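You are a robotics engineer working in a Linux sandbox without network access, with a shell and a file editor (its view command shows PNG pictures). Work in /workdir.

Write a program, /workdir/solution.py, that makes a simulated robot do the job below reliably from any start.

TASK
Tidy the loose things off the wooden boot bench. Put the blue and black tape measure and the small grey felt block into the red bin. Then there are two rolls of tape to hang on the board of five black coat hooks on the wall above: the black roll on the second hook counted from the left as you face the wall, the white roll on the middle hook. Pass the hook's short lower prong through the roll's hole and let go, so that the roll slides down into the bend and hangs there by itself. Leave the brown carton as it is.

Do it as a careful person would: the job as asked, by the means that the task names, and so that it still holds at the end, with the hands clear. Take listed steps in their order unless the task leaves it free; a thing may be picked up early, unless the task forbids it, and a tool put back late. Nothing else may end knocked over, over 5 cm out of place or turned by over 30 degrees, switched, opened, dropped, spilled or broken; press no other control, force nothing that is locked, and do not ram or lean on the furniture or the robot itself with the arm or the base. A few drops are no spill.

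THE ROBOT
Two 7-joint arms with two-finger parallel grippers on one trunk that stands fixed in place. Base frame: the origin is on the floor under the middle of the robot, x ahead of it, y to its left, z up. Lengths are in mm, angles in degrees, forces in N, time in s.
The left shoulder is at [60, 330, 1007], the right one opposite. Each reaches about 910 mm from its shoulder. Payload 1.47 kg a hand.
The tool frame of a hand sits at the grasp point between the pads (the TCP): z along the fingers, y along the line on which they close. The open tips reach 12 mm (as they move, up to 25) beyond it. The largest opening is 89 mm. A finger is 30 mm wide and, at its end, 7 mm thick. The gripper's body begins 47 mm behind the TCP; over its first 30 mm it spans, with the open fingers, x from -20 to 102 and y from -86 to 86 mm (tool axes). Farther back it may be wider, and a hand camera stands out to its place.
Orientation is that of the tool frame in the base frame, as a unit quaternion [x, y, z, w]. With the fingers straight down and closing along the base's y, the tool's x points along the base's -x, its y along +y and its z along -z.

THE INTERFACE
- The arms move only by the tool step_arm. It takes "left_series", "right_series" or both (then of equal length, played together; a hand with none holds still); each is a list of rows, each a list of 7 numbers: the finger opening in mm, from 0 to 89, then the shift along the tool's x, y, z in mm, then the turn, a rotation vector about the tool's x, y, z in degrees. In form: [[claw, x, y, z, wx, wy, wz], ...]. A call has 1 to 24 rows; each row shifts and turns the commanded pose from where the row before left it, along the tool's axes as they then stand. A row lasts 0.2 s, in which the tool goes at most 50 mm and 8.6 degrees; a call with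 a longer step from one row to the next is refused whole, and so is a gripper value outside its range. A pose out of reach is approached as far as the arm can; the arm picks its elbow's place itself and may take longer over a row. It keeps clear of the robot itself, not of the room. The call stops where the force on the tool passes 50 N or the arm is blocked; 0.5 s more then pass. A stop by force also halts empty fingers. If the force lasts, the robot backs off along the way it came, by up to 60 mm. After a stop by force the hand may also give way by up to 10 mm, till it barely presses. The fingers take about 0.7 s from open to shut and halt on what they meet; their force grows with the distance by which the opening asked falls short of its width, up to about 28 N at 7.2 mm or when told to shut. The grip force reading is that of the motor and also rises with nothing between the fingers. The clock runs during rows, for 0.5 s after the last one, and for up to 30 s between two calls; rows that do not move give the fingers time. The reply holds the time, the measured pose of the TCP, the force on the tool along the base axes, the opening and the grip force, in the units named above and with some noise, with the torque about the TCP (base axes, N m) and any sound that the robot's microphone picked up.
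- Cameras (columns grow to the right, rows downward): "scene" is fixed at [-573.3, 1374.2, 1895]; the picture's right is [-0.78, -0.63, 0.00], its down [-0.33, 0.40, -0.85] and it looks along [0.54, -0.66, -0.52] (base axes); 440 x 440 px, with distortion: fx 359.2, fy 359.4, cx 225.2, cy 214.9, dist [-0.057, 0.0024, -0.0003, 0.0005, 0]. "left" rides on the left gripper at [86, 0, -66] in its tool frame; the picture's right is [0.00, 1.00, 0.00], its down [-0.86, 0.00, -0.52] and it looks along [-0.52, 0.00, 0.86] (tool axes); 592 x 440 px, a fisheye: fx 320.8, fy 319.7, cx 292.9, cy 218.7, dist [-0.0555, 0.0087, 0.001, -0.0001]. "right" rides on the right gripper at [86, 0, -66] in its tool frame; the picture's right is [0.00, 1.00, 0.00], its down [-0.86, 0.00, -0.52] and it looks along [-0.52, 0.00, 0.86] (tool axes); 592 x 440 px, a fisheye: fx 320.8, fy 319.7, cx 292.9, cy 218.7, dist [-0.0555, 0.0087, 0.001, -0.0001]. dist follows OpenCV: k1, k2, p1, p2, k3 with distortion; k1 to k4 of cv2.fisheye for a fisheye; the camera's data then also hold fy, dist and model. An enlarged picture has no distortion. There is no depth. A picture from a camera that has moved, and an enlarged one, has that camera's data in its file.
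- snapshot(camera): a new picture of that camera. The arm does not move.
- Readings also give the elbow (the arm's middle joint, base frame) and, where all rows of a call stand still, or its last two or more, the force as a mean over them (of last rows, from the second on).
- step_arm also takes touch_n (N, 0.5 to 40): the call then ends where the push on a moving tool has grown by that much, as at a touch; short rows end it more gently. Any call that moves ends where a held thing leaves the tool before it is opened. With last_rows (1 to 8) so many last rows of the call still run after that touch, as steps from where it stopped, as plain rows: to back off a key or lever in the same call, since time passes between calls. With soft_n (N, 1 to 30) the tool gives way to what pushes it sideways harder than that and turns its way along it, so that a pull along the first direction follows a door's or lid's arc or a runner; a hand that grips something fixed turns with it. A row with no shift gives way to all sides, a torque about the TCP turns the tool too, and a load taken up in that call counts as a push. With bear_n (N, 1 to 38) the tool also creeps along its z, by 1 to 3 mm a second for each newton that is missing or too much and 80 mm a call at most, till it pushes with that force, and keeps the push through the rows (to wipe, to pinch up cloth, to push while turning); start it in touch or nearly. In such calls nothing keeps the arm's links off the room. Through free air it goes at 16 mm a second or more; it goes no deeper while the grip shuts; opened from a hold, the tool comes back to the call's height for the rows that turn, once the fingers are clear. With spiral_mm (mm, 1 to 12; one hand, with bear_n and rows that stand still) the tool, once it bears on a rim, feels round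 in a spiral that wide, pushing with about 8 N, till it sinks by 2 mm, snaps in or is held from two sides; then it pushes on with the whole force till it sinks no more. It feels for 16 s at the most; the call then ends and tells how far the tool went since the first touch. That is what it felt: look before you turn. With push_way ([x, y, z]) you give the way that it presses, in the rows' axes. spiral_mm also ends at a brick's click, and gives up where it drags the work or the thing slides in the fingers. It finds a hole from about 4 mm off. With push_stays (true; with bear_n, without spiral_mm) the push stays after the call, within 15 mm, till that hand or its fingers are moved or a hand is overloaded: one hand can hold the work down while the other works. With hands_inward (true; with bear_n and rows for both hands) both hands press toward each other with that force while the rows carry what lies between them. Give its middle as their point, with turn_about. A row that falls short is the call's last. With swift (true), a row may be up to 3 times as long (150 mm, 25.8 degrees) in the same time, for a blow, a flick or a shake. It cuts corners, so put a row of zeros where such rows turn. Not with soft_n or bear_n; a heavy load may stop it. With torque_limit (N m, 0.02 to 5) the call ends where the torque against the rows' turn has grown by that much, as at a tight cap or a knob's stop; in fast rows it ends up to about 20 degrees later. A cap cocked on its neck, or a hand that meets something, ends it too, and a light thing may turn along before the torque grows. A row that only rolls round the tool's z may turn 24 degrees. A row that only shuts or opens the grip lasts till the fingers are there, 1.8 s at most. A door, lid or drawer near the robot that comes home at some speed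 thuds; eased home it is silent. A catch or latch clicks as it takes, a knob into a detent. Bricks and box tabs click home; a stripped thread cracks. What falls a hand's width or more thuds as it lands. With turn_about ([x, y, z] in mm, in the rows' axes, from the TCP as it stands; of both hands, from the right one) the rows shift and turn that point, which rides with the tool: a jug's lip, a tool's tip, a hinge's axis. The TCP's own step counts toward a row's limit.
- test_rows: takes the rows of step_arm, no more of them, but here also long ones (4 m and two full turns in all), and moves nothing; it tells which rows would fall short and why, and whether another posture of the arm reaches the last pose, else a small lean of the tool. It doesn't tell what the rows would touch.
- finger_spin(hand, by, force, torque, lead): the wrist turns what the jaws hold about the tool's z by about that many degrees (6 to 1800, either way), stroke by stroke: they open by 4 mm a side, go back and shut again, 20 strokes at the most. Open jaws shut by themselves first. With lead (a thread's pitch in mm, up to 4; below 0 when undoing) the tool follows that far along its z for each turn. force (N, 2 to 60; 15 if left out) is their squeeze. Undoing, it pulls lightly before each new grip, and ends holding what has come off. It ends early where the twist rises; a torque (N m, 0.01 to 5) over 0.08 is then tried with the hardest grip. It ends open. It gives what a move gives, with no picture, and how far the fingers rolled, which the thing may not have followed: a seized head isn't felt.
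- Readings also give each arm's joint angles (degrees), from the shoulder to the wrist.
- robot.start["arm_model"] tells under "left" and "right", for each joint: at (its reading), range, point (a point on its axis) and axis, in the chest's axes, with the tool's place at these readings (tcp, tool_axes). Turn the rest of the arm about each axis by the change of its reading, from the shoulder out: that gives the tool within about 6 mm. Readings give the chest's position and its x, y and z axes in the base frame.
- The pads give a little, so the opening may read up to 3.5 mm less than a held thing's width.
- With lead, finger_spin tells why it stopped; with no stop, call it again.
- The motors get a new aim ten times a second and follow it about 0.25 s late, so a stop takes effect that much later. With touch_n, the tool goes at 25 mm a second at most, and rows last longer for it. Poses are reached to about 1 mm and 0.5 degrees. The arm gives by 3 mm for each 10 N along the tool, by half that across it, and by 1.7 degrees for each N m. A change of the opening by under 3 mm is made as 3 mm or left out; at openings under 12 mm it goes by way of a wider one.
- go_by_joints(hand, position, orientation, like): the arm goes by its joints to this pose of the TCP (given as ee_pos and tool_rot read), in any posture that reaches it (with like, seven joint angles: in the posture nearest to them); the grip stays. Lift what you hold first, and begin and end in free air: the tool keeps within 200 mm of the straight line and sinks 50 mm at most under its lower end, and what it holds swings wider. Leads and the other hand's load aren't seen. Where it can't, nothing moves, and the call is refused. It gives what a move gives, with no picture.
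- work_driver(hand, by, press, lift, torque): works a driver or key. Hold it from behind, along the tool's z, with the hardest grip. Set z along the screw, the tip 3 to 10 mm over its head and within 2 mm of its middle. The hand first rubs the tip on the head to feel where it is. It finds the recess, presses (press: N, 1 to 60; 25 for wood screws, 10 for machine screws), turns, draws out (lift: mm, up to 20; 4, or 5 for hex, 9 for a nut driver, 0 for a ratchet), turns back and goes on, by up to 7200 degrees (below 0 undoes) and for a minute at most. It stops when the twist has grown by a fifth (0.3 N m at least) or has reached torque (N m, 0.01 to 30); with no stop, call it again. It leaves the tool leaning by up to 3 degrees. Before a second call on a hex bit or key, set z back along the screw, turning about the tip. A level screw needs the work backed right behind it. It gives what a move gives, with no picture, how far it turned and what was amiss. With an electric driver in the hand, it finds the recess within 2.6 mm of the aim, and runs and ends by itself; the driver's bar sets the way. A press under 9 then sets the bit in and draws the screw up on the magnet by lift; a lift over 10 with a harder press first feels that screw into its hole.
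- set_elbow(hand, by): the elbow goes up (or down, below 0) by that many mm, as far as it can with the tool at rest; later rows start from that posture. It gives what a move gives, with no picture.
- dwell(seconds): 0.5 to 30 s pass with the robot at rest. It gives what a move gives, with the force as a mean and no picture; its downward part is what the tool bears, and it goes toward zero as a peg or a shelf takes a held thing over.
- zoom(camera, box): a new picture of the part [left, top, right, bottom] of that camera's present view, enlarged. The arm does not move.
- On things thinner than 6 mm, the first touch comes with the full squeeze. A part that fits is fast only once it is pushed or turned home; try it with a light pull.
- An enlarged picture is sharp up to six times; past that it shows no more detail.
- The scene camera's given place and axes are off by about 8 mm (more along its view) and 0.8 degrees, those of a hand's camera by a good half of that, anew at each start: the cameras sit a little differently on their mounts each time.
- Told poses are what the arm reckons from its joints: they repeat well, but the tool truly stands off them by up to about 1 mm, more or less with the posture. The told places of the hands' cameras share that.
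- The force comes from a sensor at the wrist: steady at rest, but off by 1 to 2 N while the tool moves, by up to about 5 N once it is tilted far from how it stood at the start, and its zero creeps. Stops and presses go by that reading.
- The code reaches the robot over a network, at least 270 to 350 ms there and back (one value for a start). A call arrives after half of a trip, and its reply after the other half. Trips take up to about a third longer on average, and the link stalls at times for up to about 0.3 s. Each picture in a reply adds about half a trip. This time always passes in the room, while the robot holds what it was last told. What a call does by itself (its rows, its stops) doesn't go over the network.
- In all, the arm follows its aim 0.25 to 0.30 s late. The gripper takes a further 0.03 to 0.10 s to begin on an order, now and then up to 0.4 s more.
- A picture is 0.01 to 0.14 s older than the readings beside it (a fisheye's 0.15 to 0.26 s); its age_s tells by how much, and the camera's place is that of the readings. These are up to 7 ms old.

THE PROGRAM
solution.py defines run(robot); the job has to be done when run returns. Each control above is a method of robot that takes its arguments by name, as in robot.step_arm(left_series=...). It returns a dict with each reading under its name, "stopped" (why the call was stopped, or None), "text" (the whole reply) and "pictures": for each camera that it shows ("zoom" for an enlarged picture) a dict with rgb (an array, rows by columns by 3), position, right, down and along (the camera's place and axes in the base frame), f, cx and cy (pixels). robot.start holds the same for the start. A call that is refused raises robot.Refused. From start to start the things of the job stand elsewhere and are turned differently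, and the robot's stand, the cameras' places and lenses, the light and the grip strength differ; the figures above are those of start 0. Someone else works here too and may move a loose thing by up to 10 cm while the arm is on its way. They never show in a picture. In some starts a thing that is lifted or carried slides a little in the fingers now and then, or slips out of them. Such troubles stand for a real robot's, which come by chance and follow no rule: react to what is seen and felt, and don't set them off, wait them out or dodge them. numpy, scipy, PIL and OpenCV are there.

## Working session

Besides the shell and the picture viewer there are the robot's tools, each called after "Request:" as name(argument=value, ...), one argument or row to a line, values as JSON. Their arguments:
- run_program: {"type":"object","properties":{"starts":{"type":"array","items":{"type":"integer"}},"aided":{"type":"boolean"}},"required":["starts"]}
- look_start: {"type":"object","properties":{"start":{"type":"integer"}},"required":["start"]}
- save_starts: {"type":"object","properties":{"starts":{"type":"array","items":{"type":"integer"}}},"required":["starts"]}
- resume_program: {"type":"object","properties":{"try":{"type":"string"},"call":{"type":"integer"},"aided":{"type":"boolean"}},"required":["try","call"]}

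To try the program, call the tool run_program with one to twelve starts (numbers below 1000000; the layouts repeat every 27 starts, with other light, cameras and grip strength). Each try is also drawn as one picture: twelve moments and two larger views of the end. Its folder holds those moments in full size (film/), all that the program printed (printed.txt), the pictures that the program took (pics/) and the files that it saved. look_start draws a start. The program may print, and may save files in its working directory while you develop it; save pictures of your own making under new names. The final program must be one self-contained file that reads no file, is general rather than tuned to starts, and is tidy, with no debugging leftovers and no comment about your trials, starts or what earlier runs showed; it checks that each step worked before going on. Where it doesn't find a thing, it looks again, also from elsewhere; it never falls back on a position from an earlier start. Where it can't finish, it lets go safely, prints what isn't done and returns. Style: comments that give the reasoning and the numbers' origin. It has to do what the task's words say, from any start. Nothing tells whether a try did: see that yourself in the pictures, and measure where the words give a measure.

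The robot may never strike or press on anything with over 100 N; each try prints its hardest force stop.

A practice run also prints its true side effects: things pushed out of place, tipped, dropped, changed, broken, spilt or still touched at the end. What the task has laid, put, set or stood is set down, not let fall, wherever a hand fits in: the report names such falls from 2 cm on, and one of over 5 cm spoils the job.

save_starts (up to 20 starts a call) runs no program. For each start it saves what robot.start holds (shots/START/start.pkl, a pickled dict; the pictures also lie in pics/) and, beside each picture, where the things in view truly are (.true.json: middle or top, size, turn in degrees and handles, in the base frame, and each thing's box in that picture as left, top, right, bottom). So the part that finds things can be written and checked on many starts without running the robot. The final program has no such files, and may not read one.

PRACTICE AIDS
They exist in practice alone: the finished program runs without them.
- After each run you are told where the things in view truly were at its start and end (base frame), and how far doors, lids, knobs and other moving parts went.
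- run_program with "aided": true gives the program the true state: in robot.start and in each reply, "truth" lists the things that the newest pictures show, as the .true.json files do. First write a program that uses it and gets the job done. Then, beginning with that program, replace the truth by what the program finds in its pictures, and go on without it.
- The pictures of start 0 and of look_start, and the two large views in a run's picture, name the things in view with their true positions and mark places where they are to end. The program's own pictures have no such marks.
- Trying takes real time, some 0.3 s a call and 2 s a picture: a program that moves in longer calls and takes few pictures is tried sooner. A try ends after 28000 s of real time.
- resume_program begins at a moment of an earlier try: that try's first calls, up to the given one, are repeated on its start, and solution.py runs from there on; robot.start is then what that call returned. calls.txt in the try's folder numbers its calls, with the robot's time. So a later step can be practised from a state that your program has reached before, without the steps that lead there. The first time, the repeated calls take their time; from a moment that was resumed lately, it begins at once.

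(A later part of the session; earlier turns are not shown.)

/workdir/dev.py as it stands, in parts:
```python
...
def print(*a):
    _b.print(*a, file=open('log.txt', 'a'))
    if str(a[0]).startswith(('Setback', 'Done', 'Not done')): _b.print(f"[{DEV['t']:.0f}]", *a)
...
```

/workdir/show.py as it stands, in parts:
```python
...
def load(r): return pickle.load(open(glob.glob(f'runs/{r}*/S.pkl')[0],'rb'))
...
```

```bash
cd /workdir; cat parts/f_job.py
```

```text
# ---------------------------------------------------------------------------------------------- the job

class Job:
    def __init__(self, robot):
        self.robot = robot
        self.arms = [Arm(robot, side) for side in ("left", "right")]
        self.bin = Thing("red bin", "red", [BIN])
        self.black, self.white = Thing("black roll", "black", [ROLL]), Thing("white roll", "white", [ROLL])
        self.measure = Thing("tape measure", "blue and black", tape_measure_shapes())
        self.block = Thing("felt block", "grey", block_shapes())
        # They are sought in this order, so that a roll or the carton's label isn't taken for something smaller.
        self.room = Room(things=[self.bin, Thing("carton", "brown", [CARTON]), self.black, self.white,
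                                 self.measure, self.block])
        self.hung = []
        self.tried = []  # the grasps that were used in the present step

    # ------------------------------------------------------------------ looking at the bench

    def update(self, view, held=None):
        """Take in what a view shows of the bench. Returns the things that it shows."""
        room = self.room
        # The wall's direction is known best from afar, its distance from close by.
        room.wall = refit_wall(view, room.wall, 0.1)[0]
        on_bench, seen = bench_region(view, room), []
        for thing in room.things:
            found = None if thing is held or thing in self.hung else locate(view, room.wall, on_bench, thing, self.bin)
            if not found:
                continue
            seen.append(thing)
            shape, pose, in_view = found
            distance = norm(origin(pose) - view.eye) / in_view ** 2  # a partial view counts as a distant one
            moved = thing.pose is None or norm(origin(pose) - origin(thing.pose)) > 0.04 * distance
            if moved or distance < max(thing.seen_from, 330):
                thing.shape, thing.pose, thing.seen_from, thing.last_place = shape, pose, distance, origin(pose)
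            if shape is ROLL or shape is CARTON:
                view.hidden |= view.region(carry(pose, shape.points()))
        return seen

    def look(self, arm):
        view = arm.view()
        if arm.load:
            thing, held = arm.load
            view.hidden |= view.region(carry(arm.pose @ held, thing.shape.points()), 12)
        return self.update(view, arm.load and arm.load[0])

    def first_look(self):
        views = [arm.view(self.robot.start["pictures"][arm.side]) for arm in self.arms]
        self.room.wall = find_wall(views)
        for yaw in (45, -45):  # no bench in view: turn the cameras to the sides, where they stand
            if self.room.wall is None:
                for arm in self.arms:
                    arm.change_posture(arm.home @ spin(Z, yaw))
                    views.append(arm.view())
                self.room.wall = find_wall(views)
        if self.room.wall is None:
            raise Setback("the bench was not found")
        for view in views:
            self.update(view)

    def search(self, thing):
        """Look for a thing from higher up: first where it was seen last, then all along the bench."""
        wall, last = self.room.wall, thing.last_place
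        stations = [(arm, carry(inverse(wall), arm.shoulder)[1] + aside, 400)
                    for aside in (0, -280, 280) for arm in self.arms]
        if last is not None:
            arm = min(self.arms, key=lambda arm: norm(arm.shoulder - last) - 150 * arm.is_out())
            along = carry(inverse(wall), last)[1]
            stations = [(arm, along, 260), (arm, along + 90, 330), (arm, along - 90, 330), *stations]
        for arm, along, height in stations:
            # Leaning by 30 degrees, the camera looks straight down at the middle of the bench.
            along = np.clip(along, *self.room.bench_ends())
            poses = wall @ shift(np.array([-230, -290, -350]), along, height) @ spin(Y, -30) @ DOWN
            poses = poses[arm.reaches(poses)]
            if len(poses):
                self.make_way_for(arm)
            if any(self.travel(arm, pose) for pose in poses):
                arm.grip(WIDE_OPEN)  # shut fingers would hide the middle of the picture
                if thing in self.look(arm):
                    return
        thing.pose = None
        raise Setback(f"the {thing.name} was not found")

    # ------------------------------------------------------------------ getting about

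    def make_way_for(self, arm):
        for other in self.arms:
            if other is not arm and other.is_out():
                self.park(other)

    def travel(self, arm, goal, then=()):
        """Go to a pose in free air, if there is a way that also lets the straight moves `then` follow.

        Returns whether there was.
        """
        load = carry(arm.load[1], arm.load[0].shape.points()) if arm.load else np.empty((0, 3))
        ways = connect(self.room, arm, [Leg(goal, np.vstack([hand_points(arm.width), load]), then)])
        if ways:
            arm.follow(ways[0], 30 if arm.load else 45)
        return bool(ways)

    def park(self, arm):
        """Back to the starting pose, and to the starting posture, since long moves wind the joints up.

        The posture is changed by the joints, 340 mm off the wall: the hand is 112 mm wide and may stray by 200 mm.
        """
        def off_the_wall(pose):
            x, y, z = carry(inverse(self.room.wall), origin(pose))
            return frame(pose[:3, :3], carry(self.room.wall, (min(x, -340), y, max(z, 450))))

        if np.abs(arm.angles - arm.home_angles).max() < 10:
            return
        roomy = off_the_wall(arm.home)
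        if self.travel(arm, roomy) or self.travel(arm, off_the_wall(arm.pose)):
            arm.change_posture(roomy, arm.home_angles.tolist())
        self.travel(arm, arm.home)

    def park_both(self):
        for arm in self.arms:
            self.park(arm)

    # ------------------------------------------------------------------ picking up and setting down

    def plan(self, thing, target, deliveries):
        """An arm, a grasp and the way there, with which the thing can be taken and also delivered; or None.

        deliveries(arm, grasp) yields the legs that would deliver it near the point `target`.
        """
        grasps = (roll_grasps if thing.shape is ROLL else block_grasps)(self.room, thing)
        for grasp in grasps:  # after a setback another grasp gets its chance
            grasp.cost += 30 * sum(np.allclose(grasp.held, other.held) for other in self.tried)
        for arm in sorted(self.arms, key=lambda arm: norm(arm.shoulder - origin(thing.pose))
                          + norm(arm.shoulder - target) - 150 * arm.is_out()):
            # Turning the hand costs too, so that a choice stands after a closer look unless it has become worse.
            options = sorted((grasp for grasp in grasps if arm.reaches(grasp.pose) and arm.reaches(above(grasp.pose))),
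                             key=lambda grasp: grasp.cost + 0.15 * angle_between(arm.pose, grasp.pose))
            trials = ((grasp, leg) for grasp in options for leg in itertools.islice(deliveries(arm, grasp), 2))
            for grasp, leg in itertools.islice(trials, 24):
                self.make_way_for(arm)
                fetch = Leg(above(grasp.pose), hand_points(grasp.opening), (grasp.pose, above(grasp.pose)))
                ways = connect(self.room, arm, [fetch, leg])
                if ways:
                    return arm, grasp, ways[0]
        return None

    def take(self, thing, make_plan):
        """Pick a thing up. It may have been moved meanwhile, so the hand goes down only right after a look
        from straight above has confirmed the plan. Returns the arm."""
        confirmed = False
        for _ in range(7):
            if thing.pose is None:
                self.search(thing)
            plan = make_plan()
            if plan is None:
                raise Setback(f"no way was found to take the {thing.name} where it belongs")
            arm, grasp, approach = plan
            goal = above(grasp.pose)
            ready = confirmed and norm(origin(goal) - origin(arm.pose)) < 30 and angle_between(goal, arm.pose) < 16
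            arm.grip(min(arm.opening, grasp.opening))  # the narrower opening is the safer one on the way
            arm.follow([goal] if ready else approach, 45)
            arm.grip(grasp.opening)
            if ready:
                break
            confirmed = thing in self.look(arm)
            if not confirmed:
                self.search(thing)
        else:
            raise Setback(f"the looks at the {thing.name} did not agree")
        self.tried.append(grasp)
        arm.settle(goal)
        if arm.feel(grasp.pose, 4) and origin(arm.pose)[2] > origin(grasp.pose)[2] + 3:
            raise Setback(f"the hand touched something on its way down to the {thing.name}")
        arm.grip(0)
        if abs(arm.width - grasp.width) > 7:
            width = arm.width
            arm.grip(grasp.opening)
            raise Setback(f"the fingers shut to {width:.0f} mm on the {thing.name}")
        arm.load, thing.pose = (thing, grasp.held), None
        arm.follow([goal], 15)
        return arm

    def set_down_legs(self, arm, thing, held, width, start, spots):
        """Legs that end with the thing standing on one of the spots, the best first."""
        points = np.vstack([hand_points(width), carry(held, thing.shape.points())])
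        for pose in set_down_poses(self.room, arm, thing, held, min(width + 10, WIDE_OPEN), start, spots):
            yield Leg(above(pose), points, (pose, above(pose)))

    def set_down(self, arm, spots):
        """Put what the hand holds on the best of spots(), as they are after a look from close by."""
        thing, held = arm.load
        for _ in range(4):
            self.look(arm)
            start = arm.pose
            legs = itertools.islice(self.set_down_legs(arm, thing, held, arm.width, start, spots()), 12)
            leg = next((leg for leg in legs if self.travel(arm, leg.goal, leg.then)), None)
            if leg is None:
                raise Setback(f"no place was found for the {thing.name}")
            if norm(origin(leg.goal) - origin(start)) < 60:
                break
        arm.settle(leg.goal)
        # The thing may have slid down between the pads, so it is the touch that tells where it stands.
        touched = arm.feel(shift(z=-12) @ leg.then[0], 3)
        early = origin(arm.pose)[2] - origin(leg.then[0])[2]
        if not touched or early > 50:
            raise Setback(f"the {thing.name} did not come to stand where it should")
        arm.load, thing.pose, thing.seen_from = None, leg.then[0] @ held, np.inf
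        thing.last_place = origin(thing.pose)
        arm.grip(min(arm.width + 10, WIDE_OPEN))
        arm.follow([leg.goal], 25)

    def move(self, thing, target, spots):
        """Take a thing to one of spots(). Returns False, with nothing moved, if no arm can do that."""
        def make_plan():
            choice = spots()
            return self.plan(thing, target, lambda arm, grasp: self.set_down_legs(
                arm, thing, grasp.held, grasp.width, grasp.pose, choice))
        if make_plan() is None:
            return False
        arm = self.take(thing, make_plan)
        self.set_down(arm, spots)
        if thing not in self.look(arm):
            self.search(thing)
        return True

    def stow(self, thing, waiting):
        """Put a thing into the bin; by way of a nearer spot on the bench, if no arm and grasp serve at both ends."""
        for _ in range(3):
            for needed in (self.bin, thing):
                if needed.pose is None:
                    self.search(needed)
            source, target = origin(thing.pose), origin(self.bin.pose)
            self.move(thing, target, lambda: bin_spots(self.bin, thing, waiting))
            if self.bin.covers(origin(thing.pose)):
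                return
            if not self.move(thing, source, lambda: bench_spots(self.room, thing, source, target)):
                break
        raise Setback(f"the {thing.name} could not be brought to the bin")

    # ------------------------------------------------------------------ the rolls

    def find_hooks(self):
        """Look at the wall from in front of the rolls, then from further along it, till all five hooks show."""
        wall = self.room.wall
        rolls = [carry(inverse(wall), origin(roll.pose))[1] for roll in (self.black, self.white) if roll.pose is not None]
        middle = np.mean(rolls) - 60 if rolls else carry(inverse(wall), self.arms[0].shoulder + self.arms[1].shoulder)[1] / 2
        places = [middle, middle - 300, middle + 300]
        for _ in range(5):
            if not places:
                break
            along = places.pop(0)
            poses = wall @ shift(np.array([-330, -280, -400]), along, 920) @ spin(Y, -115) @ DOWN
            arm = min(self.arms, key=lambda arm: norm(arm.shoulder - origin(poses[0])))
            self.make_way_for(arm)
            if not any(self.travel(arm, pose) for pose in poses[arm.reaches(poses)]):
                continue
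            rack, hooks = find_rack(arm.view(), wall)
            if hooks == 5:
                self.room.rack = rack
                return
            if rack is not None:
                places.insert(0, carry(inverse(wall), origin(rack))[1])
        raise Setback("the five hooks were not found")

    def hanging_legs(self, arm, held, hook):
        """The leg to the pose from which the camera sees the hook over the roll's rim, if the hand has room there."""
        poses = np.array([threading_pose(hook, SIGHTING, SIGHTING_LIFT), threading_pose(hook, READY),
                          threading_pose(hook, HOME + 4)]) @ inverse(held)
        hand = carry(poses[-1], hand_points(RELEASE))
        if arm.reaches(poses).all() and all(other.distance(hand).min() > 10 for other in self.hung):
            yield Leg(poses[0], np.vstack([hand_points(25), carry(held, ROLL.points())]), tuple(poses[1:]))

    def measure_grip(self, arm):
        """Take a picture and find in it how the roll sits in the fingers: it can pivot there, and slide out."""
        (roll, held), view = arm.load, arm.view()
        pivot, slide = grid(np.arange(-45, 46, 3), np.arange(-24, 25, 2))
        pose, support = refit_roll(view, arm.pose @ spin(Y, pivot) @ held @ shift(z=slide))
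        if support < 0.3:
            raise Setback(f"the {roll.name} could not be made out in the fingers")
        arm.load = roll, inverse(arm.pose) @ pose
        for ring in (pose, *(other.pose for other in self.hung)):
            view.hidden |= view.region(carry(ring, ROLL.hull), 4)
        return view

    def aim(self, arm, number):
        """Line the roll up with the gap. Roll and hooks are measured in one picture, so the camera's error cancels."""
        for doubt in (8, 4, 4, 4, 4):
            rack, shares = refit_rack(self.measure_grip(arm), self.room.rack, doubt)
            if shares.sum() < 1:
                self.room.rack = None
                raise Setback("the hooks could not be made out from close by")
            self.room.rack, hook, (roll, held) = rack, hook_pose(rack, number), arm.load
            for degrees in (0, 12, -12, 24, -24):  # the hand may go round the roll's axis, if that suits the arm
                arm.load = roll, held @ spin(Z, degrees)
                goal, end = (threading_pose(hook, depth) @ inverse(arm.load[1]) for depth in (READY, HOME + 4))
                if arm.can_follow([goal, end]):
                    break
            else:
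                raise Setback("the hook is out of reach, as the roll now sits in the fingers")
            lined_up = norm(origin(goal) - origin(arm.pose)) < 2 and angle_between(goal, arm.pose) < 2
            arm.settle(goal)
            if lined_up:
                return hook
        raise Setback("the roll could not be lined up with the hook")

    def thread(self, arm, hook):
        """Slide the roll onto the lower prong. Returns whether a picture shows it far enough on.

        Forces are exact only at rest, and from about 6 N the roll pivots in the fingers. So it goes in steps too
        short to build up that force, and after each step it gives way to what it touches.
        """
        to_tool, axes, free = inverse(arm.load[1]), threading_pose(hook, 0)[:3, :3], arm.rest()
        depth, lift, aside = NEAR, 0.0, 0.0
        if arm.feel(threading_pose(hook, depth) @ to_tool, 4):
            return False
        for _ in range(45):
            up, left, back = push = (arm.rest() - free) @ axes
            touching = norm(push) > 1.0
            if depth >= (SECURE + 2 if touching else HOME) or abs(lift) > 6:
                break
            if touching:  # the upper prong pushes down; anything else is the lower prong's tip
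                lift += -0.7 if up < -0.3 * norm(push) else 0.7
                aside += 0.7 * left / norm(push)
                depth -= 1.5 * (back > 1.5)
            else:
                depth += 2.5
            arm.play([threading_pose(hook, depth, lift, aside) @ to_tool])
        self.measure_grip(arm)
        top = carry(inverse(threading_pose(hook, 0)) @ arm.pose @ arm.load[1], np.array([47.0, 0, 0]))
        return -top[2] >= SECURE and abs(top[0] - 47) < 8

    def hangs(self, view, roll, number):
        """Whether a view shows a roll at rest on the lower prong of its hook."""
        resting = hanging_pose(hook_pose(self.room.rack, number))
        pose, support = refit_roll(view, resting @ shift(*grid(*[np.arange(-9, 10, 3)] * 3)))
        return support > 0.3 and norm(carry(inverse(resting) @ pose, np.array([47.0, 0, 20])) - (47, 0, 20)) < 10

    def hang(self, roll, number):
        if self.room.rack is None:
            self.find_hooks()
        self.park_both()
        hook = hook_pose(self.room.rack, number)
        arm = self.take(roll, lambda: self.plan(roll, origin(hook),
                                                lambda arm, grasp: self.hanging_legs(arm, grasp.held, hook)))
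        if not any(self.travel(arm, leg.goal, leg.then) for leg in self.hanging_legs(arm, arm.load[1], hook)):
            raise Setback(f"no way was found to bring the {roll.name} to its hook")
        lookout = arm.pose
        try:
            for _ in range(3):
                if self.thread(arm, self.aim(arm, number)):
                    break
                self.back_off(arm)
            else:
                raise Setback(f"the {roll.name} did not go over the prong")
            arm.load = None
            arm.grip(arm.width + 10)  # in two stages, so that it sinks between the pads instead of dropping
            arm.grip(RELEASE)
        except Setback:
            if arm.load:  # if it slipped out instead, it may have landed on the prong
                raise
        self.back_off(arm)
        arm.follow([lookout], 25)
        arm.grip(WIDE_OPEN)
        if not self.hangs(arm.view(), roll, number):
            raise Setback(f"the {roll.name} does not hang on its hook")
        roll.pose = hanging_pose(hook_pose(self.room.rack, number))
        self.hung.append(roll)

    # ------------------------------------------------------------------ setbacks

    def back_off(self, arm):
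        """Get a hand clear: up from the bench, or back from the hooks the way it came in."""
        wall = self.room.wall
        x, _, z = carry(inverse(wall), origin(arm.pose))
        if z < HOVER:
            arm.follow([shift(z=HOVER + 25 - z) @ arm.pose], 20)
        elif z > 750 and x > -140:
            way = threading_pose(wall, 0)[:3, 2] if arm.load else -arm.pose[:3, 2]
            arm.follow([shift(*way * (140 + x) / abs(way @ wall[:3, 0])) @ arm.pose], 6)

    def recover(self):
        """Get both hands clear and empty: what is still held is set down on the bench."""
        for arm in self.arms if self.room.wall is not None else ():
            self.back_off(arm)
            if arm.load:
                thing, here = arm.load[0], origin(arm.pose)
                self.set_down(arm, lambda: bench_spots(self.room, thing, here, here))

    def attempt(self, step, tries=7):
        """Try a step till it works, each time with clear and empty hands. Returns whether it did."""
        self.tried, afresh = [], False
        for _ in range(tries):
            try:
                self.recover()
                if afresh:
                    self.park_both()
                step()
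                return True
            except Setback as setback:
                print(f"Setback: {setback}.")
                afresh = not isinstance(setback, Slip)  # a slip is no fault of the arm's posture
        return False


def run(robot):
    job = Job(robot)
    if not job.attempt(job.first_look, tries=1):
        print("Not done: nothing was touched.")
        return
    steps = {"the tape measure into the bin": lambda: job.stow(job.measure, job.block),
             "the felt block into the bin": lambda: job.stow(job.block, None),
             "the black roll onto the second hook": lambda: job.hang(job.black, 2),
             "the white roll onto the middle hook": lambda: job.hang(job.white, 3),
             "the hands clear and empty": job.park_both}
    missing = [name for name, step in steps.items() if not job.attempt(step)]
    print("Not done: " + "; ".join(missing) + "." if missing else "Done.")
```

```bash
cd /workdir; cat runs/016_start16/log.txt | cut -c1-260 | head -120
```

```text
[0s c0] look#1 wall 648.8 0.1 
[0s c0] look#1 wall 650.0 0.0 
[0s c2] plan tape measure right at [600.8 -97.7 503.5] lean 20 yaw -175 open 54 cost 23 held [ 1.3  0.  45.8] tests 2 cpu 2
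[9s c7] look#2 wall 652.7 0.0  red bin:[-0.8 -7.2]/-1 tape measure:[3.4 2.8]/4
[9s c9] plan tape measure right at [612.7 -93.4 503.5] lean 20 yaw -177 open 54 cost 18 held [11.5  0.  42.1] tests 6 cpu 2
[17s c11] feel False off [0.4 0.1 0.1] F [-0.4 -0.2 -0.1]
[21s c13] taken, width 32.0 [  35.   56.  -11.  107.   -1.   -0. -151.]
[21s c14] in hand: slid [ 3.5  0.2 -0.2] tilt 1
[21s c14] look#3 wall 653.0 0.0  red bin:[-0.8 -7.2]/-1
[25s c17] in hand: slid [ 4.5 -0.8  1. ] tilt 2
[25s c17] look#4 wall 653.0 0.0  red bin:[ 1.7 -0.2]/-1
[37s c24] feel True off [-0.8  0.7 16.1] F [-0.4 -0.2 -2.4]
[40s c27] look#5 wall 653.0 0.0  red bin:[1.9 0.3]/-1 tape measure:[ 1.8 -0.8]/1
[40s c27] plan felt block None
[51s c32] parked right True [-1.  1.  0. -0.  0.  0. -1.]
[51s c34] plan felt block left at [506.  220.1 486.7] lean 0 yaw -178 open 72 cost 0 held [-0.   0.  26.7] tests 12 cpu 5
[58s c39] look#6 wall 649.8 -0.0  black roll:[-0.7  0.6]/0 white roll:[-0.9  0.3]/0 felt block:[-1.4  0.5]/1
[127s c232] parked left True [-1.  1. -0. -0.  0. -0. -1.]
[127s c234] plan felt block right at [507.1 209.3 488.3] lean 38 yaw 93 open 89.0 cost 55 held [-9.4  0.  28.5] tests 206 cpu 14
[134s c237] look#7 wall 652.1 -0.0  black roll:[-0.7  0.6]/0 white roll:[-0.1  1.2]/0 felt block:[-0.5  1.2]/0
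[144s c244] plan felt block left at [507.5 220.2 486.7] lean 0 yaw -178 open 72 cost 0 held [-0.   0.  26.7] tests 210 cpu 14
[148s c246] look#8 wall 649.5 -0.0  black roll:[-1.4  1.2]/0 white roll:[-1.5  0.7]/0 felt block:[-1.9  0.7]/1
[217s c439] parked left True [-2.  1.  0.  0.  1. -1. -1.]
[217s c441] plan felt block right at [506.6 209.6 488.3] lean 38 yaw 93 open 89.0 cost 55 held [-9.4  0.  28.5] tests 402 cpu 23
[222s c443] look#9 wall 652.2 -0.0  black roll:[-1.4  1.2]/0 white roll:[-0.1  1.3]/0 felt block:[-0.4  1.1]/0
   STOPPED step_arm stopped in row 24 (right hand): the arm was blocked (forearm on something outside); the commanded pose is now the measured one
Setback: the right arm was stopped on its way.
   STOPPED step_arm stopped in row 3 (right hand): the arm was blocked (forearm on something outside); the commanded pose is now the measured one
Setback: the right arm was stopped on its way.
[232s c447] parked right False [ 3. -4.  1.  8.  0. -4.  8.]
[232s c447] plan felt block None
[232s c449] plan felt block left at [507.6 220.1 486.7] lean 0 yaw -178 open 72 cost 0 held [-0.   0.  26.7] tests 406 cpu 25
[238s c453] look#10 wall 649.8 -0.1  black roll:[-1.4  1.2]/0 white roll:[-1.1  0.8]/0 felt block:[-1.4  0.8]/1
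[307s c646] parked left True [-2.  1.  0.  0.  1. -1. -1.]
[307s c648] plan felt block right at [507.1 209.7 488.3] lean 38 yaw 93 open 89.0 cost 55 held [-9.4  0.  28.5] tests 600 cpu 33
[313s c650] look#11 wall 651.8 -0.0  black roll:[-1.4  1.2]/0 white roll:[-0.3  1.2]/0 felt block:[-0.7  1.3]/0
[323s c655] parked right True [-1.  0.  0. -0.  0.  0. -0.]
[323s c657] plan felt block left at [507.3 220.3 486.7] lean 0 yaw -177 open 72 cost 0 held [-0.   0.  26.7] tests 604 cpu 34
[327s c659] look#12 wall 650.2 -0.1  black roll:[-0.5  1.2]/0 white roll:[-0.6  0.8]/0 felt block:[-0.7  0.9]/0
[396s c852] parked left True [-2.  1. -0.  0.  1. -1. -2.]
[396s c854] plan felt block right at [507.7 209.8 488.3] lean 38 yaw 92 open 89.0 cost 55 held [-9.4  0.  28.5] tests 796 cpu 42
[401s c856] look#13 wall 651.4 -0.1  black roll:[-0.5  1.2]/0 white roll:[-0.4  1.3]/0 felt block:[-0.6  1.5]/0
[411s c863] plan felt block left at [507.4 220.5 486.7] lean 0 yaw -178 open 72 cost 0 held [-0.   0.  26.7] tests 800 cpu 43
[416s c865] look#14 wall 649.6 -0.1  black roll:[-0.5  1.2]/0 white roll:[-0.9  0.3]/0 felt block:[-1.3  0.4]/1
[482s c1049] plan felt block right at [507.1 209.3 488.3] lean 38 yaw 93 open 89.0 cost 55 held [-9.4  0.  28.5] tests 981 cpu 51
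[488s c1051] look#15 wall 651.6 -0.1  black roll:[-0.5  1.2]/0 white roll:[-0.1  1. ]/0 felt block:[-0.4  1.1]/0
[498s c1058] plan felt block left at [507.6 220.1 486.7] lean 0 yaw -177 open 72 cost 0 held [-0.   0.  26.7] tests 985 cpu 51
[503s c1060] look#16 wall 650.2 -0.1  black roll:[-0.5  1.2]/0 white roll:[-0.7  0.7]/0 felt block:[-1.   0.7]/1
Setback: the looks at the felt block did not agree.
[510s c1065] plan felt block None
[516s c1071] look#17 wall 649.9 -0.1  black roll:[-0.5  1.2]/0 white roll:[-0.9  0.9]/0 felt block:[-0.9  1. ]/1
[585s c1264] parked left True [-2.  1.  0.  0.  1. -1. -2.]
[585s c1266] plan felt block right at [507.5 209.8 488.3] lean 38 yaw 93 open 89.0 cost 55 held [-9.4  0.  28.5] tests 1183 cpu 61
[591s c1268] look#18 wall 651.1 -0.1  black roll:[-0.5  1.2]/0 white roll:[-0.5  0.6]/0 felt block:[-0.7  1. ]/1
[601s c1275] plan felt block left at [507.3 220.  486.7] lean 0 yaw -177 open 72 cost 0 held [-0.   0.  26.7] tests 1187 cpu 62
[606s c1277] look#19 wall 650.2 -0.1  black roll:[-0.5  1.2]/0 white roll:[-0.7  0.8]/0 felt block:[-1.1  0.6]/1
[673s c1469] plan felt block right at [507.4 209.5 488.3] lean 38 yaw 93 open 89.0 cost 55 held [-9.4  0.  28.5] tests 1376 cpu 69
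[680s c1471] look#20 wall 651.7 -0.1  black roll:[-0.5  1.2]/0 white roll:[-0.2  1.5]/0 felt block:[-0.4  1.3]/0
[690s c1478] plan felt block left at [507.6 220.3 486.7] lean 0 yaw -178 open 72 cost 0 held [-0.   0.  26.7] tests 1380 cpu 70
[695s c1480] look#21 wall 650.0 -0.1  black roll:[-0.5  1.2]/0 white roll:[-0.8  0.5]/0 felt block:[-1.1  0.6]/1
[763s c1673] parked left True [-3.  1. -0.  0.  1. -1. -2.]
[763s c1675] plan felt block right at [507.3 209.4 488.3] lean 38 yaw 93 open 89.0 cost 55 held [-9.4  0.  28.5] tests 1572 cpu 78
[769s c1677] look#22 wall 652.0 -0.1  black roll:[-0.5  1.2]/0 white roll:[0.4 1.4]/0 felt block:[0.1 1.8]/0
[778s c1684] plan felt block left at [508.1 220.8 486.7] lean 0 yaw -178 open 72 cost 0 held [-0.   0.  26.7] tests 1576 cpu 78
[782s c1686] look#23 wall 650.5 -0.1  black roll:[-0.5  1.2]/0 white roll:[-0.2  1.4]/0 felt block:[-0.7  1.3]/1
Setback: the looks at the felt block did not agree.
[790s c1691] parked left True [-2.  1. -0. -0.  1. -1. -2.]
[790s c1691] plan felt block None
[796s c1697] look#24 wall 650.1 -0.1  black roll:[-0.5  1.2]/0 white roll:[-0.6  1. ]/0 felt block:[-0.8  0.9]/1
[865s c1892] plan felt block right at [507.6 209.7 488.3] lean 38 yaw 93 open 89.0 cost 55 held [-9.4  0.  28.5] tests 1774 cpu 89
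[871s c1894] look#25 wall 651.5 -0.1  black roll:[-0.5  1.2]/0 white roll:[-0.  2.]/0 felt block:[-0.3  2.1]/0
[880s c1901] plan felt block left at [507.7 221.1 486.7] lean 0 yaw -178 open 72 cost 0 held [-0.   0.  26.7] tests 1778 cpu 90
[884s c1903] look#26 wall 649.3 -0.1  black roll:[-0.5  1.2]/0 white roll:[-1.   0.4]/0 felt block:[-1.3  0.5]/1
[955s c2096] parked left True [-2.  1.  0.  0.  1. -1. -1.]
[955s c2098] plan felt block right at [507.1 209.4 488.3] lean 38 yaw 93 open 89.0 cost 55 held [-9.4  0.  28.5] tests 1970 cpu 99
[960s c2100] look#27 wall 653.3 -0.2  black roll:[-0.5  1.2]/0 white roll:[1.9 1.2]/0 felt block:[0.2 1.1]/-0
[970s c2107] plan felt block left at [508.2 220.1 486.7] lean 0 yaw -178 open 72 cost 0 held [-0.   0.  26.7] tests 1974 cpu 99
[974s c2109] look#28 wall 650.2 -0.2  black roll:[-0.5  1.2]/0 white roll:[-0.4  1.2]/0 felt block:[-0.8  1. ]/1
[1043s c2302] parked left True [-2.  1.  0.  0.  1. -1. -1.]
[1043s c2304] plan felt block right at [507.6 209.9 488.3] lean 38 yaw 93 open 89.0 cost 55 held [-9.4  0.  28.5] tests 2166 cpu 109
[1050s c2306] look#29 wall 651.3 -0.1  black roll:[-0.5  1.2]/0 white roll:[-0.4  1.6]/0 felt block:[-0.6  1.5]/1
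[1059s c2313] plan felt block left at [507.4 220.5 486.7] lean 0 yaw -177 open 72 cost 0 held [-0.   0.  26.7] tests 2170 cpu 109
[1063s c2315] look#30 wall 650.1 -0.1  black roll:[-0.5  1.2]/0 white roll:[-0.7  1. ]/0 felt block:[-0.9  1. ]/1
Setback: the looks at the felt block did not agree.
[1071s c2320] plan felt block None
[1078s c2326] look#31 wall 649.0 -0.2  black roll:[-0.5  1.2]/0 white roll:[-1.1  0.3]/0 felt block:[-1.7  0.4]/1
[1148s c2521] plan felt block right at [506.8 209.3 488.3] lean 38 yaw 93 open 89.0 cost 55 held [-9.4  0.  28.5] tests 2368 cpu 120
[1154s c2523] look#32 wall 651.5 -0.1  black roll:[-0.5  1.2]/0 white roll:[-0.   1.3]/0 felt block:[-0.4  1.3]/0
[1163s c2530] plan felt block left at [507.6 220.3 486.7] lean 0 yaw -178 open 72 cost 0 held [-0.   0.  26.7] tests 2372 cpu 121
[1168s c2532] look#33 wall 649.7 -0.1  black roll:[-0.5  1.2]/0 white roll:[-0.8  0.7]/0 felt block:[-1.3  0.6]/1
[1236s c2725] parked left True [-2.  1. -0.  0.  1. -1. -2.]
[1236s c2727] plan felt block right at [507.1 209.5 488.3] lean 38 yaw 93 open 89.0 cost 55 held [-9.4  0.  28.5] tests 2564 cpu 129
[1243s c2729] look#34 wall 651.5 -0.1  black roll:[-0.5  1.2]/0 white roll:[-0.   1.2]/0 felt block:[-0.4  1.4]/0
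   STOPPED step_arm stopped in row 24 (right hand): the arm was blocked (forearm on something outside); the commanded pose is now the measured one
Setback: the right arm was stopped on its way.
   STOPPED step_arm stopped in row 3 (right hand): the arm was blocked (forearm on something outside); the commanded pose is now the measured one
Setback: the right arm was stopped on its way.
[1251s c2733] parked right False [ 7. -5. -0.  7. -1. -2.  9.]
[1258s c2736] rack [ 98.  97.  93. 100.  98.] moved [0.5 0.2 5.5] err [ 0.4 -0.3 -2.5]
[1267s c2745] plan black roll left at [537.1 544.2 492.8] lean 30 yaw 0 open 50.0 cost 0 held [-14.2  43.   29.7] tests 2573 cpu 130
[1277s c2749] look#36 wall 651.6 -0.0  black roll:[-0.5  1.2]/0 white roll:[-1.5 -1.8]/0 felt block:[-0.4  1.4]/0
[1287s c2755] feel False off [0.2 0.5 0.3] F [ 0.1 -0.8 -0.1]
[1291s c2757] taken, width 24.8 [  85.  -87. -125.  114. -124.   30.   38.]
[1300s c2761] grip#37 held [-3.1 44.4 12.3] axis 26.8 sup 0.62 roll err [ 0.  -0.6  0.6] tilt 61.2 61
[1300s c2761] rack [99. 93. 97. 54.  0.] moved [-1.  -0.4  0. ] err [-0.1 -0.7 -1.7]
[1304s c2765] grip#38 held [-3.1 44.5 12.5] axis 27.0 sup 0.62 roll err [-0.1 -0.7  0.6] tilt 58.0 58
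[1304s c2765] rack [93. 34. 71.  0.  0.] moved [-0.  -0.3  0.3] err [ 0.2 -0.9 -1.6]
[1310s c2770] feel False off [ 0.7  0.2 -0.2] F [-0.3 -0.2 -1. ]
[1350s c2806] grip#39 held [-3.2 44.5 13. ] axis 24.8 sup 0.62 roll err [-0.3 -0.2  0.3] tilt 60.6 61
[1350s c2806] thread True [ 69. -43. -54.  86. -48.  32.   9.] 19 9/0.2:[1.3,-0.2,4.1]
[1360s c2812] hangs black roll True sup 1.0 [ 0.   0.6  3.6 -0.4  0.3 -0. ]
[1370s c2817] parked left True [-2.  1.  0.  0.  1. -1. -1.]
[1370s c2823] plan white roll left at [536.  315.2 492.8] lean 30 yaw 0 open 50.0 cost 0 held [-14.2 -43.   29.7] tests 2586 cpu 132
[1381s c2827] look#41 wall 651.6 0.0  felt block:[-0.4  1.4]/0
[1381s c2827] SEARCH white roll
[1386s c2831] look#42 wall 650.3 0.1  white roll:[-1.5 -1.8]/0 felt block:[-0.4  1.4]/0
[1392s c2838] look#43 wall 652.1 0.1  felt block:[-0.4  1.4]/0
[1392s c2838] SEARCH white roll
[1397s c2842] look#44 wall 650.7 0.2  white roll:[-1.5 -1.8]/0 felt block:[-0.4  1.4]/0
[1403s c2849] look#45 wall 652.6 0.1  felt block:[-0.4  1.4]/0
```

```bash
cd /workdir; cat runs/016_start12/log.txt | cut -c1-260 | head -120
```

```text
[0s c0] look#1 wall 702.9 45.1 
[0s c0] look#1 wall 708.2 45.1 
[0s c2] plan tape measure left at [601.5 322.1 497. ] lean 20 yaw 148 open 89.0 cost 54 held [ 6.9  0.  36.8] tests 2 cpu 2
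[8s c6] look#2 wall 702.4 45.1  tape measure:[-0.1  1. ]/0
[20s c12] feel False off [-0.2  0.9  0.1] F [ 0.6 -0.6  0. ]
   STOPPED step_arm stopped in row 7 (left hand): the arm was blocked; the commanded pose is now the measured one
Setback: the left arm was stopped on its way.
   STOPPED step_arm stopped in row 2 (left hand): the arm was blocked; the commanded pose is now the measured one
Setback: the left arm was stopped on its way.
[27s c18] in hand: slid [ 0.5 -0.5  0.3] tilt 0
[27s c18] look#3 wall 701.2 45.1 
[30s c21] in hand: slid [ 1.2 -0.4  0.7] tilt 0
[30s c21] look#4 wall 700.8 45.2  red bin:[0.8 4.1]/1
[42s c28] feel True off [-0.4 -0.9 12.2] F [ 0.5 -0.4 -2.7]
[53s c35] parked left True [-2.  1.  0.  0.  1. -1. -1.]
[53s c35] parked right True [0. 0. 0. 0. 0. 0. 0.]
[53s c43] plan tape measure left at [562.4 280.8 504.1] lean 0 yaw 60 open 54 cost 0 held [ 0.  -0.  44.1] tests 18 cpu 4
[71s c55] look#5 wall 703.2 45.2  red bin:[0.8 4.1]/1 tape measure:[-0.4 -1.4]/4
[71s c215] plan tape measure None
Setback: no way was found to take the tape measure where it belongs.
[152s c239] look#6 wall 702.7 45.2  red bin:[0.8 4.1]/1 tape measure:[ 0.1 -0.4]/1
[164s c245] feel False off [-0.4  0.6 -0.7] F [0. 0. 0.]
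[167s c247] taken, width 32.0 [ 24.  49. -16. 114.  34.  22.  88.]
[167s c248] in hand: slid [-0.6  0.2 -0.8] tilt 1
[167s c248] look#7 wall 702.7 45.2  red bin:[0.8 4.1]/1
[171s c251] in hand: slid [ 0.1 -0.7 -0.5] tilt 1
[171s c251] look#8 wall 703.6 45.1  red bin:[0.6 1.7]/1
[184s c258] feel True off [-0.1 -0.1 11.6] F [ 0.2  0.1 -2.7]
[187s c261] look#9 wall 703.6 45.1  red bin:[-10.3  16.9]/1 tape measure:[ 2.1 -4.9]/6
[187s c263] plan felt block left at [388.6 519.6 484.8] lean 10 yaw -178 open 89.0 cost 31 held [ 3.6  0.  24.6] tests 210 cpu 9
[196s c268] look#10 wall 701.4 45.2  white roll:[-1.7 -0. ]/0 felt block:[-1.3 -0.4]/0
[205s c273] feel False off [1.  0.8 0.2] F [ 0.3 -0.1 -0.4]
[210s c275] taken, width 69.8 [ -1.  47. -14. 128. 117.   4. 102.]
[210s c276] in hand: slid [-0.4 -0.7  0.3] tilt 0
[210s c276] look#11 wall 701.4 45.3  white roll:[-1.6 -0.3]/0
[214s c279] in hand: slid [ 2.2 -0.1  6.7] tilt 0
[214s c279] look#12 wall 700.8 45.2  red bin:[-8.9 11.3]/0 tape measure:[0.7 0.3]/1
[227s c286] feel True off [ 0.2  0.6 18.8] F [ 0.2  0.1 -0.3]
[230s c289] look#13 wall 697.4 45.2  red bin:[-0.1 -2.1]/-0 tape measure:[0.7 0.1]/-2 felt block:[-0.2 -1.8]/-0
[244s c294] rack [ 98.  97.  92. 100.  98.] moved [3.4 4.3 8.7] err [ 1.1 -1.3 -1.4]
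   refused go_by_joints it found no way there; nothing moved
[250s c315] parked left False [  86.  150. -132.   40.  152. -176.   -2.]
[250s c555] plan black roll None
Setback: no way was found to take the black roll where it belongs.
[362s c569] parked left True [-3.  1.  0.  0.  1. -1. -2.]
[362s c574] plan black roll left at [101.6 727.8 492.8] lean 30 yaw 0 open 50.0 cost 0 held [-14.2  43.   29.7] tests 493 cpu 34
[374s c578] look#15 wall 705.9 45.2  black roll:[ 1.7 -0.7]/0 white roll:[ 3.  -2.4]/0
[385s c585] feel False off [-0.3  0.4  1.2] F [ 0.8 -0.3 -0.6]
[389s c587] taken, width 25.0 [   4.  -87. -130.  133. -127.   30.   16.]
[398s c591] grip#16 held [-2.4 44.8 15.1] axis 22.8 sup 0.62 roll err [ 1.2 -1.2  1.6] tilt 65.4 65
[398s c591] rack [80. 87. 95. 63.  0.] moved [-1.1 -0.5  1.3] err [ 1.6 -0.9  0.2]
Setback: the hook is out of reach, as the roll now sits in the fingers.
[398s c597] look#17 wall 705.9 45.2 
[409s c601] look#18 wall 706.3 45.3  white roll:[ 3.  -2.4]/0
[420s c607] feel True off [ 0.4 -0.2 25.5] F [ 0.5 -0.4 -1.7]
[440s c615] parked left True [-2.  1.  0.  0.  1. -1. -1.]
[440s c671] plan black roll left at [ 88.1 651.5 492.8] lean 30 yaw 45 open 50.0 cost 14 held [-14.2 -43.   29.7] tests 562 cpu 40
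[473s c675] look#19 wall 705.7 45.3  black roll:[ 1.  -1.3]/0 white roll:[ 3.  -2.4]/0
[473s c678] plan black roll left at [ 72.8 616.7 492.8] lean 30 yaw 0 open 50.0 cost 0 held [-14.2 -43.   29.7] tests 565 cpu 40
[477s c680] look#20 wall 705.2 45.4  black roll:[ 1.6 -1.7]/0 white roll:[ 3.  -1.3]/0
[485s c685] feel False off [ 0.3  0.4 -1.9] F [ 0.6 -0.7 -0.5]
[489s c687] taken, width 24.6 [-170.   64.   36.  142. -166.   12.   63.]
[499s c692] grip#21 held [ -0.2 -41.5  11.5] axis 27.4 sup 0.65 roll err [ 0.6 -1.4  0.6] tilt 60.7 61
[499s c692] rack [73. 87. 96. 91. 13.] moved [ 0.9  0.2 -0.8] err [ 1.4 -1.4 -0.8]
[503s c696] grip#22 held [ -0.2 -42.6  11.3] axis 27.4 sup 0.64 roll err [ 0.1 -0.8  0.8] tilt 58.0 58
[503s c696] rack [46. 32. 94. 71.  0.] moved [-0.8 -0.1  0.5] err [ 1.5 -1.   0. ]
[509s c701] feel False off [0.1 0.5 1.3] F [ 0.3 -1.5 -1.6]
[548s c735] grip#23 held [ -0.  -42.4  11.5] axis 27.4 sup 0.64 roll err [ 0.5 -0.5  0.7] tilt 58.0 58
[548s c735] thread True [-106.   -7.   -3.   59. -110.  -74.  132.] 18 9/0.5:[0.2,-0.3,1.6]
[557s c741] hangs black roll True sup 1.0 [-1.3 -1.7  3.9 -0.7  1.5 -0. ]
   refused go_by_joints it found no way there; nothing moved
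[564s c764] parked left False [-161.   27.  -21.  -34.  -83. -221.  262.]
[564s c893] plan white roll left at [278.1 608.7 492.8] lean 30 yaw 60 open 50.0 cost 18 held [-14.2 -43.   29.7] tests 722 cpu 58
[633s c897] look#25 wall 705.3 45.4  white roll:[ 3.  -1.3]/0
[633s c928] plan white roll left at [277.  586.4 492.8] lean 30 yaw 30 open 50.0 cost 9 held [-14.2 -43.   29.7] tests 753 cpu 60
[647s c930] look#26 wall 705.1 45.3  white roll:[ 3.  -1.3]/0
[647s c998] plan white roll left at [278.1 608.6 492.8] lean 30 yaw 60 open 50.0 cost 18 held [-14.2 -43.   29.7] tests 821 cpu 65
[675s c1000] look#27 wall 705.4 45.3  white roll:[ 3.  -1.3]/0
[704s c1063] feel False off [-0.1  0.2  0.7] F [ 0.   0.3 -0.8]
[708s c1065] taken, width 23.8 [ -91.   52.   41.  142. -121.   59.  159.]
Setback: the left arm fell short.
[718s c1069] look#28 wall 705.4 45.3 
Setback: no place was found for the white roll.
[718s c1190] look#29 wall 705.4 45.3 
Setback: no place was found for the white roll.
[718s c1311] look#30 wall 705.4 45.3 
Setback: no place was found for the white roll.
[718s c1432] look#31 wall 705.4 45.3 
Setback: no place was found for the white roll.
[718s c1553] look#32 wall 705.4 45.3 
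Setback: no place was found for the white roll.
[718s c1674] look#33 wall 705.4 45.3 
Setback: no place was found for the white roll.
[718s c1795] look#34 wall 705.4 45.3 
Setback: no place was found for the white roll.
[718s c1916] look#35 wall 705.4 45.3 
Setback: no place was found for the white roll.
[718s c2037] look#36 wall 705.4 45.3 
Setback: no place was found for the white roll.
[718s c2158] look#37 wall 705.4 45.3 
Setback: no place was found for the white roll.
[718s c2279] look#38 wall 705.4 45.3 
Setback: no place was found for the white roll.
[718s c2400] look#39 wall 705.4 45.3 
Setback: no place was found for the white roll.
[718s c2521] look#40 wall 705.4 45.3 
Setback: no place was found for the white roll.
Not done: the white roll onto the middle hook; the hands clear and empty.
[718s c2641] end; tests 2443 cpu 220
```

```bash
cd /workdir; cat runs/016_start22/log.txt | cut -c1-220 | head -60; python - <<'E'
import pickle
d=pickle.load(open('shots/0/start.pkl','rb'))
print(d.keys())
import pprint; pprint.pprint(d['arm_model'],width=200)
E
```

```text
[0s c0] look#1 wall 747.7 -45.1 
[0s c0] look#1 wall 752.6 -45.1 
[0s c378] plan tape measure None
[0s c788] plan tape measure left at [ 294.7 -344.2  501. ] lean 45 yaw -65 open 54 cost 27 held [-23.7  -0.   34.3] tests 788 cpu 69
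[509s c1201] look#2 wall 750.0 -45.0  white roll:[-0.3 -3.9]/0 tape measure:[ 0.  -0.2]/1 felt block:[0.3 0.8]/-0
[520s c1206] parked left True [-2.  1. -0.  0.  1. -1. -1.]
[694s c1620] look#3 wall 749.2 -45.0  white roll:[-0.3 -3.9]/0 tape measure:[0.  0.4]/0 felt block:[0.3 0.8]/-0
[878s c2037] look#4 wall 749.4 -45.0  white roll:[-0.3 -3.9]/0 tape measure:[0.2 0.4]/0 felt block:[0.3 0.8]/-0
[1060s c2454] look#5 wall 750.6 -44.9  white roll:[-0.3 -3.9]/0 tape measure:[-0.7 -0.3]/0 felt block:[0.3 0.8]/-0
[1240s c2871] look#6 wall 751.6 -44.9  white roll:[-0.3 -3.9]/0 tape measure:[ 0.3 -0.1]/1 felt block:[0.3 0.8]/-0
[1424s c3290] look#7 wall 749.2 -44.8  white roll:[-0.3 -3.9]/0 tape measure:[-0.5  0.6]/1 felt block:[0.3 0.8]/-0
[1611s c3707] look#8 wall 749.0 -44.8  white roll:[-1.7  1. ]/0 tape measure:[-0.4 -0.4]/1 felt block:[0.2 1.3]/-0
Setback: the looks at the tape measure did not agree.
[1620s c3712] parked right True [0. 0. 0. 0. 0. 0. 0.]
[1620s c4082] plan tape measure None
[1620s c4343] plan tape measure right at [ 290.2 -351.8  503.5] lean 20 yaw -68 open 54 cost 12 held [11.5  0.  42.1] tests 4307 cpu 312
[2002s c4607] look#9 wall 749.0 -44.8  white roll:[-1.3  0.1]/0 tape measure:[-1.7 -0.9]/0
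[2038s c4688] feel False off [-0.8  0.5 -0.4] F [-0.3  0.1 -0.3]
[2043s c4690] taken, width 32.1 [ 108.  -50. -155.  145. -142.    2. -159.]
[2043s c4691] in hand: slid [-1.  -0.9  0.7] tilt 1
[2043s c4691] look#10 wall 749.0 -44.8  white roll:[-1.8 -0.8]/0
[2052s c4704] in hand: slid [ 0.8 -0.6  3.8] tilt 1
[2052s c4704] look#11 wall 748.4 -44.8  red bin:[-0.3  2. ]/-0
[2063s c4725] in hand: slid [ 0.7 -0.8  4.6] tilt 1
[2063s c4725] look#12 wall 749.0 -44.9  red bin:[ 0.3 -1.2]/-0
[2076s c4732] feel True off [-0.7 -0.1 20.6] F [ 0.3 -0.2 -4. ]
[2079s c4735] look#13 wall 749.8 -44.9  red bin:[-1.6  0.6]/-1 tape measure:[ 7.7 -4.7]/17
[2079s c4741] plan tape measure right at [  91.7 -685.7  508.1] lean 0 yaw -164 open 54 cost 0 held [-0.   0.  44.1] tests 4682 cpu 332
[2090s c4750] look#14 wall 749.9 -44.9  red bin:[7.5 6.9]/-1 tape measure:[ 4.2 -3.3]/-10 felt block:[-1.5 -0.5]/-1
[2094s c4754] look#15 wall 751.6 -44.9  red bin:[-0.2 -0.9]/-0 tape measure:[ 4.8 -6. ]/11
[2102s c4772] look#16 wall 749.3 -44.9  red bin:[8.2 7.5]/-1 tape measure:[ 3.8 -3.6]/-12
[2106s c4776] look#17 wall 749.3 -44.9  red bin:[-1.2 -0.5]/-0 tape measure:[ 3.8 -5.3]/11 felt block:[32.8  2.3]/1
[2110s c4780] look#18 wall 749.8 -44.9  red bin:[8.4 7.4]/-1 tape measure:[ 4.2 -3.7]/-11
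[2113s c4784] look#19 wall 750.0 -44.9  red bin:[-1.  -0.7]/-0 tape measure:[ 4.1 -5.9]/11 felt block:[32.7  2.5]/2
[2121s c4802] look#20 wall 749.7 -44.9  red bin:[8.3 7.3]/-1 tape measure:[ 4.  -3.8]/-12
Setback: the looks at the tape measure did not agree.
[2132s c4809] parked right True [-1.  0.  0.  0.  1. -0. -0.]
[2138s c4815] look#21 wall 750.0 -44.9  red bin:[11.6  9.8]/-0 tape measure:[ 3.7 -5.1]/11
[2142s c4819] look#22 wall 749.9 -44.9  red bin:[8.5 7.4]/-1 tape measure:[ 3.9 -3.7]/-11
[2145s c4823] look#23 wall 749.5 -44.9  red bin:[-1.2 -0.5]/-0 tape measure:[ 3.6 -5. ]/10
[2153s c4841] look#24 wall 749.5 -44.9  red bin:[8.8 7.8]/-1 tape measure:[ 4.1 -3.2]/-9
[2157s c4845] look#25 wall 749.6 -44.9  red bin:[-1.1 -0.5]/-0 tape measure:[ 3.7 -5. ]/11 felt block:[32.7  2.5]/2
[2165s c4863] look#26 wall 750.1 -44.9  red bin:[8.6 7.4]/-1 tape measure:[ 4.5 -3.9]/-11
[2168s c4867] look#27 wall 749.8 -44.9  red bin:[-1.1 -0.7]/-0 tape measure:[ 3.4 -4.8]/10
Setback: the looks at the tape measure did not agree.
[2197s c4906] look#28 wall 750.5 -44.9  red bin:[8.8 7. ]/-0 tape measure:[ 4.7 -4.1]/-11
[2201s c4910] look#29 wall 749.8 -44.9  red bin:[-1.  -0.8]/-0 tape measure:[ 3.6 -5.3]/10
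[2209s c4928] look#30 wall 750.1 -44.9  red bin:[8.5 7.5]/-1 tape measure:[ 4.6 -3.9]/-12
[2212s c4932] look#31 wall 750.2 -44.9  red bin:[-0.8 -0.8]/-0 tape measure:[ 4.1 -5.5]/10
[2220s c4950] look#32 wall 749.7 -44.9  red bin:[8.5 7.4]/-1 tape measure:[ 4.  -3.7]/-11
[2224s c4954] look#33 wall 750.0 -44.9  red bin:[-0.7 -0.5]/-0 tape measure:[ 4. -5.]/11
[2227s c4958] look#34 wall 749.9 -44.9  red bin:[8.5 7.7]/-1 tape measure:[ 4.3 -3.7]/-12
Setback: the looks at the tape measure did not agree.
[2244s c4971] look#35 wall 749.6 -44.9  red bin:[9.9 8.9]/-0 tape measure:[ 4.4 -4.5]/5 felt block:[32.7  2.5]/2
[2247s c4975] look#36 wall 749.8 -44.9  red bin:[9.3 8.1]/-1 tape measure:[ 3.6 -4.3]/-14
[2251s c4979] look#37 wall 749.4 -44.9  red bin:[-1.4 -0.8]/-0 tape measure:[ 3.3 -5.2]/10 felt block:[33.  1.]/1
[2260s c4997] look#38 wall 749.8 -44.9  red bin:[8.7 7.5]/-1 tape measure:[ 4.1 -4.1]/-12
[2263s c5001] look#39 wall 749.7 -44.9  red bin:[-1.1 -0.6]/-0 tape measure:[ 3.5 -5.1]/11
[2272s c5019] look#40 wall 750.0 -44.9  red bin:[8.5 7.3]/-1 tape measure:[ 4.1 -3.7]/-11
[2275s c5023] look#41 wall 749.8 -44.9  red bin:[-0.9 -0.7]/-0 tape measure:[ 3.9 -5.1]/11
dict_keys(['stopped', 'text', 'time', 'left_ee_pos', 'left_tool_rot', 'left_contact_force', 'left_moment', 'left_gripper_width', 'left_gripper_force', 'left_joint angles', 'left_elbow', 'right_ee_pos', 'right_tool_rot', 'right_contact_force', 'right_moment', 'right_gripper_width', 'right_gripper_force', 'right_joint angles', 'right_elbow', 'chest position', 'chest axes', 'pictures', 'arm_model'])
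{'left': {'at': [89.55, -52.4, -32.63, 96.72, -31.98, 126.23, -132.03],
          'axis': [[0.0, 0.0, -1.0], [1.0, 0.0079, 0.0], [0.0063, -0.7922, -0.6102], [0.8396, 0.3357, -0.4272], [-0.5402, 0.5988, -0.5912], [0.7425, 0.6698, 0.0], [-0.0001, 0.0002, 1.0]],
          'point': [[60.0, 330.0, 0.0], [60.0, 330.0, 0.0], [58.2, 562.1, 178.8], [86.7, 535.4, 213.8], [276.2, 386.6, 469.3], [276.2, 386.6, 469.3], [327.1, 330.2, 372.4]],
          'range': [[-175.0, 175.0], [-116.0, 118.0], [-175.0, 175.0], [-3.0, 181.0], [-175.0, 175.0], [-95.0, 178.0], [-175.0, 175.0]],
          'slides': [False, False, False, False, False, False, False],
          'tcp': [327.1, 330.1, 222.6],
          'tool_axes': [[-1.0, -0.0005, -0.0001], [-0.0005, 1.0, -0.0002], [0.0001, -0.0002, -1.0]]},
 'right': {'at': [65.17, -41.79, -29.83, 98.86, -21.88, 117.18, -148.42],
           'axis': [[0.0, 0.0, 1.0], [-0.9075, 0.42, 0.0], [-0.2799, -0.6048, 0.7455], [-0.6315, 0.7009, 0.3315], [0.7575, 0.4667, 0.4565], [-0.5245, 0.8514, 0.0], [-0.0002, -0.0002, -1.0]],
           'point': [[60.0, -330.0, 0.0], [60.0, -330.0, 0.0], [-22.0, -507.2, 218.4], [16.0, -487.4, 248.8], [262.6, -369.4, 469.1], [262.6, -369.4, 469.1], [327.3, -329.5, 372.1]],
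           'range': [[-175.0, 175.0], [-116.0, 118.0], [-175.0, 175.0], [-3.0, 181.0], [-175.0, 175.0], [-95.0, 178.0], [-175.0, 175.0]],
           'slides': [False, False, False, False, False, False, False],
           'tcp': [327.3, -329.5, 222.3],
           'tool_axes': [[-1.0, -0.001, 0.0002], [-0.001, 1.0, -0.0002], [-0.0002, -0.0002, -1.0]]}}
```

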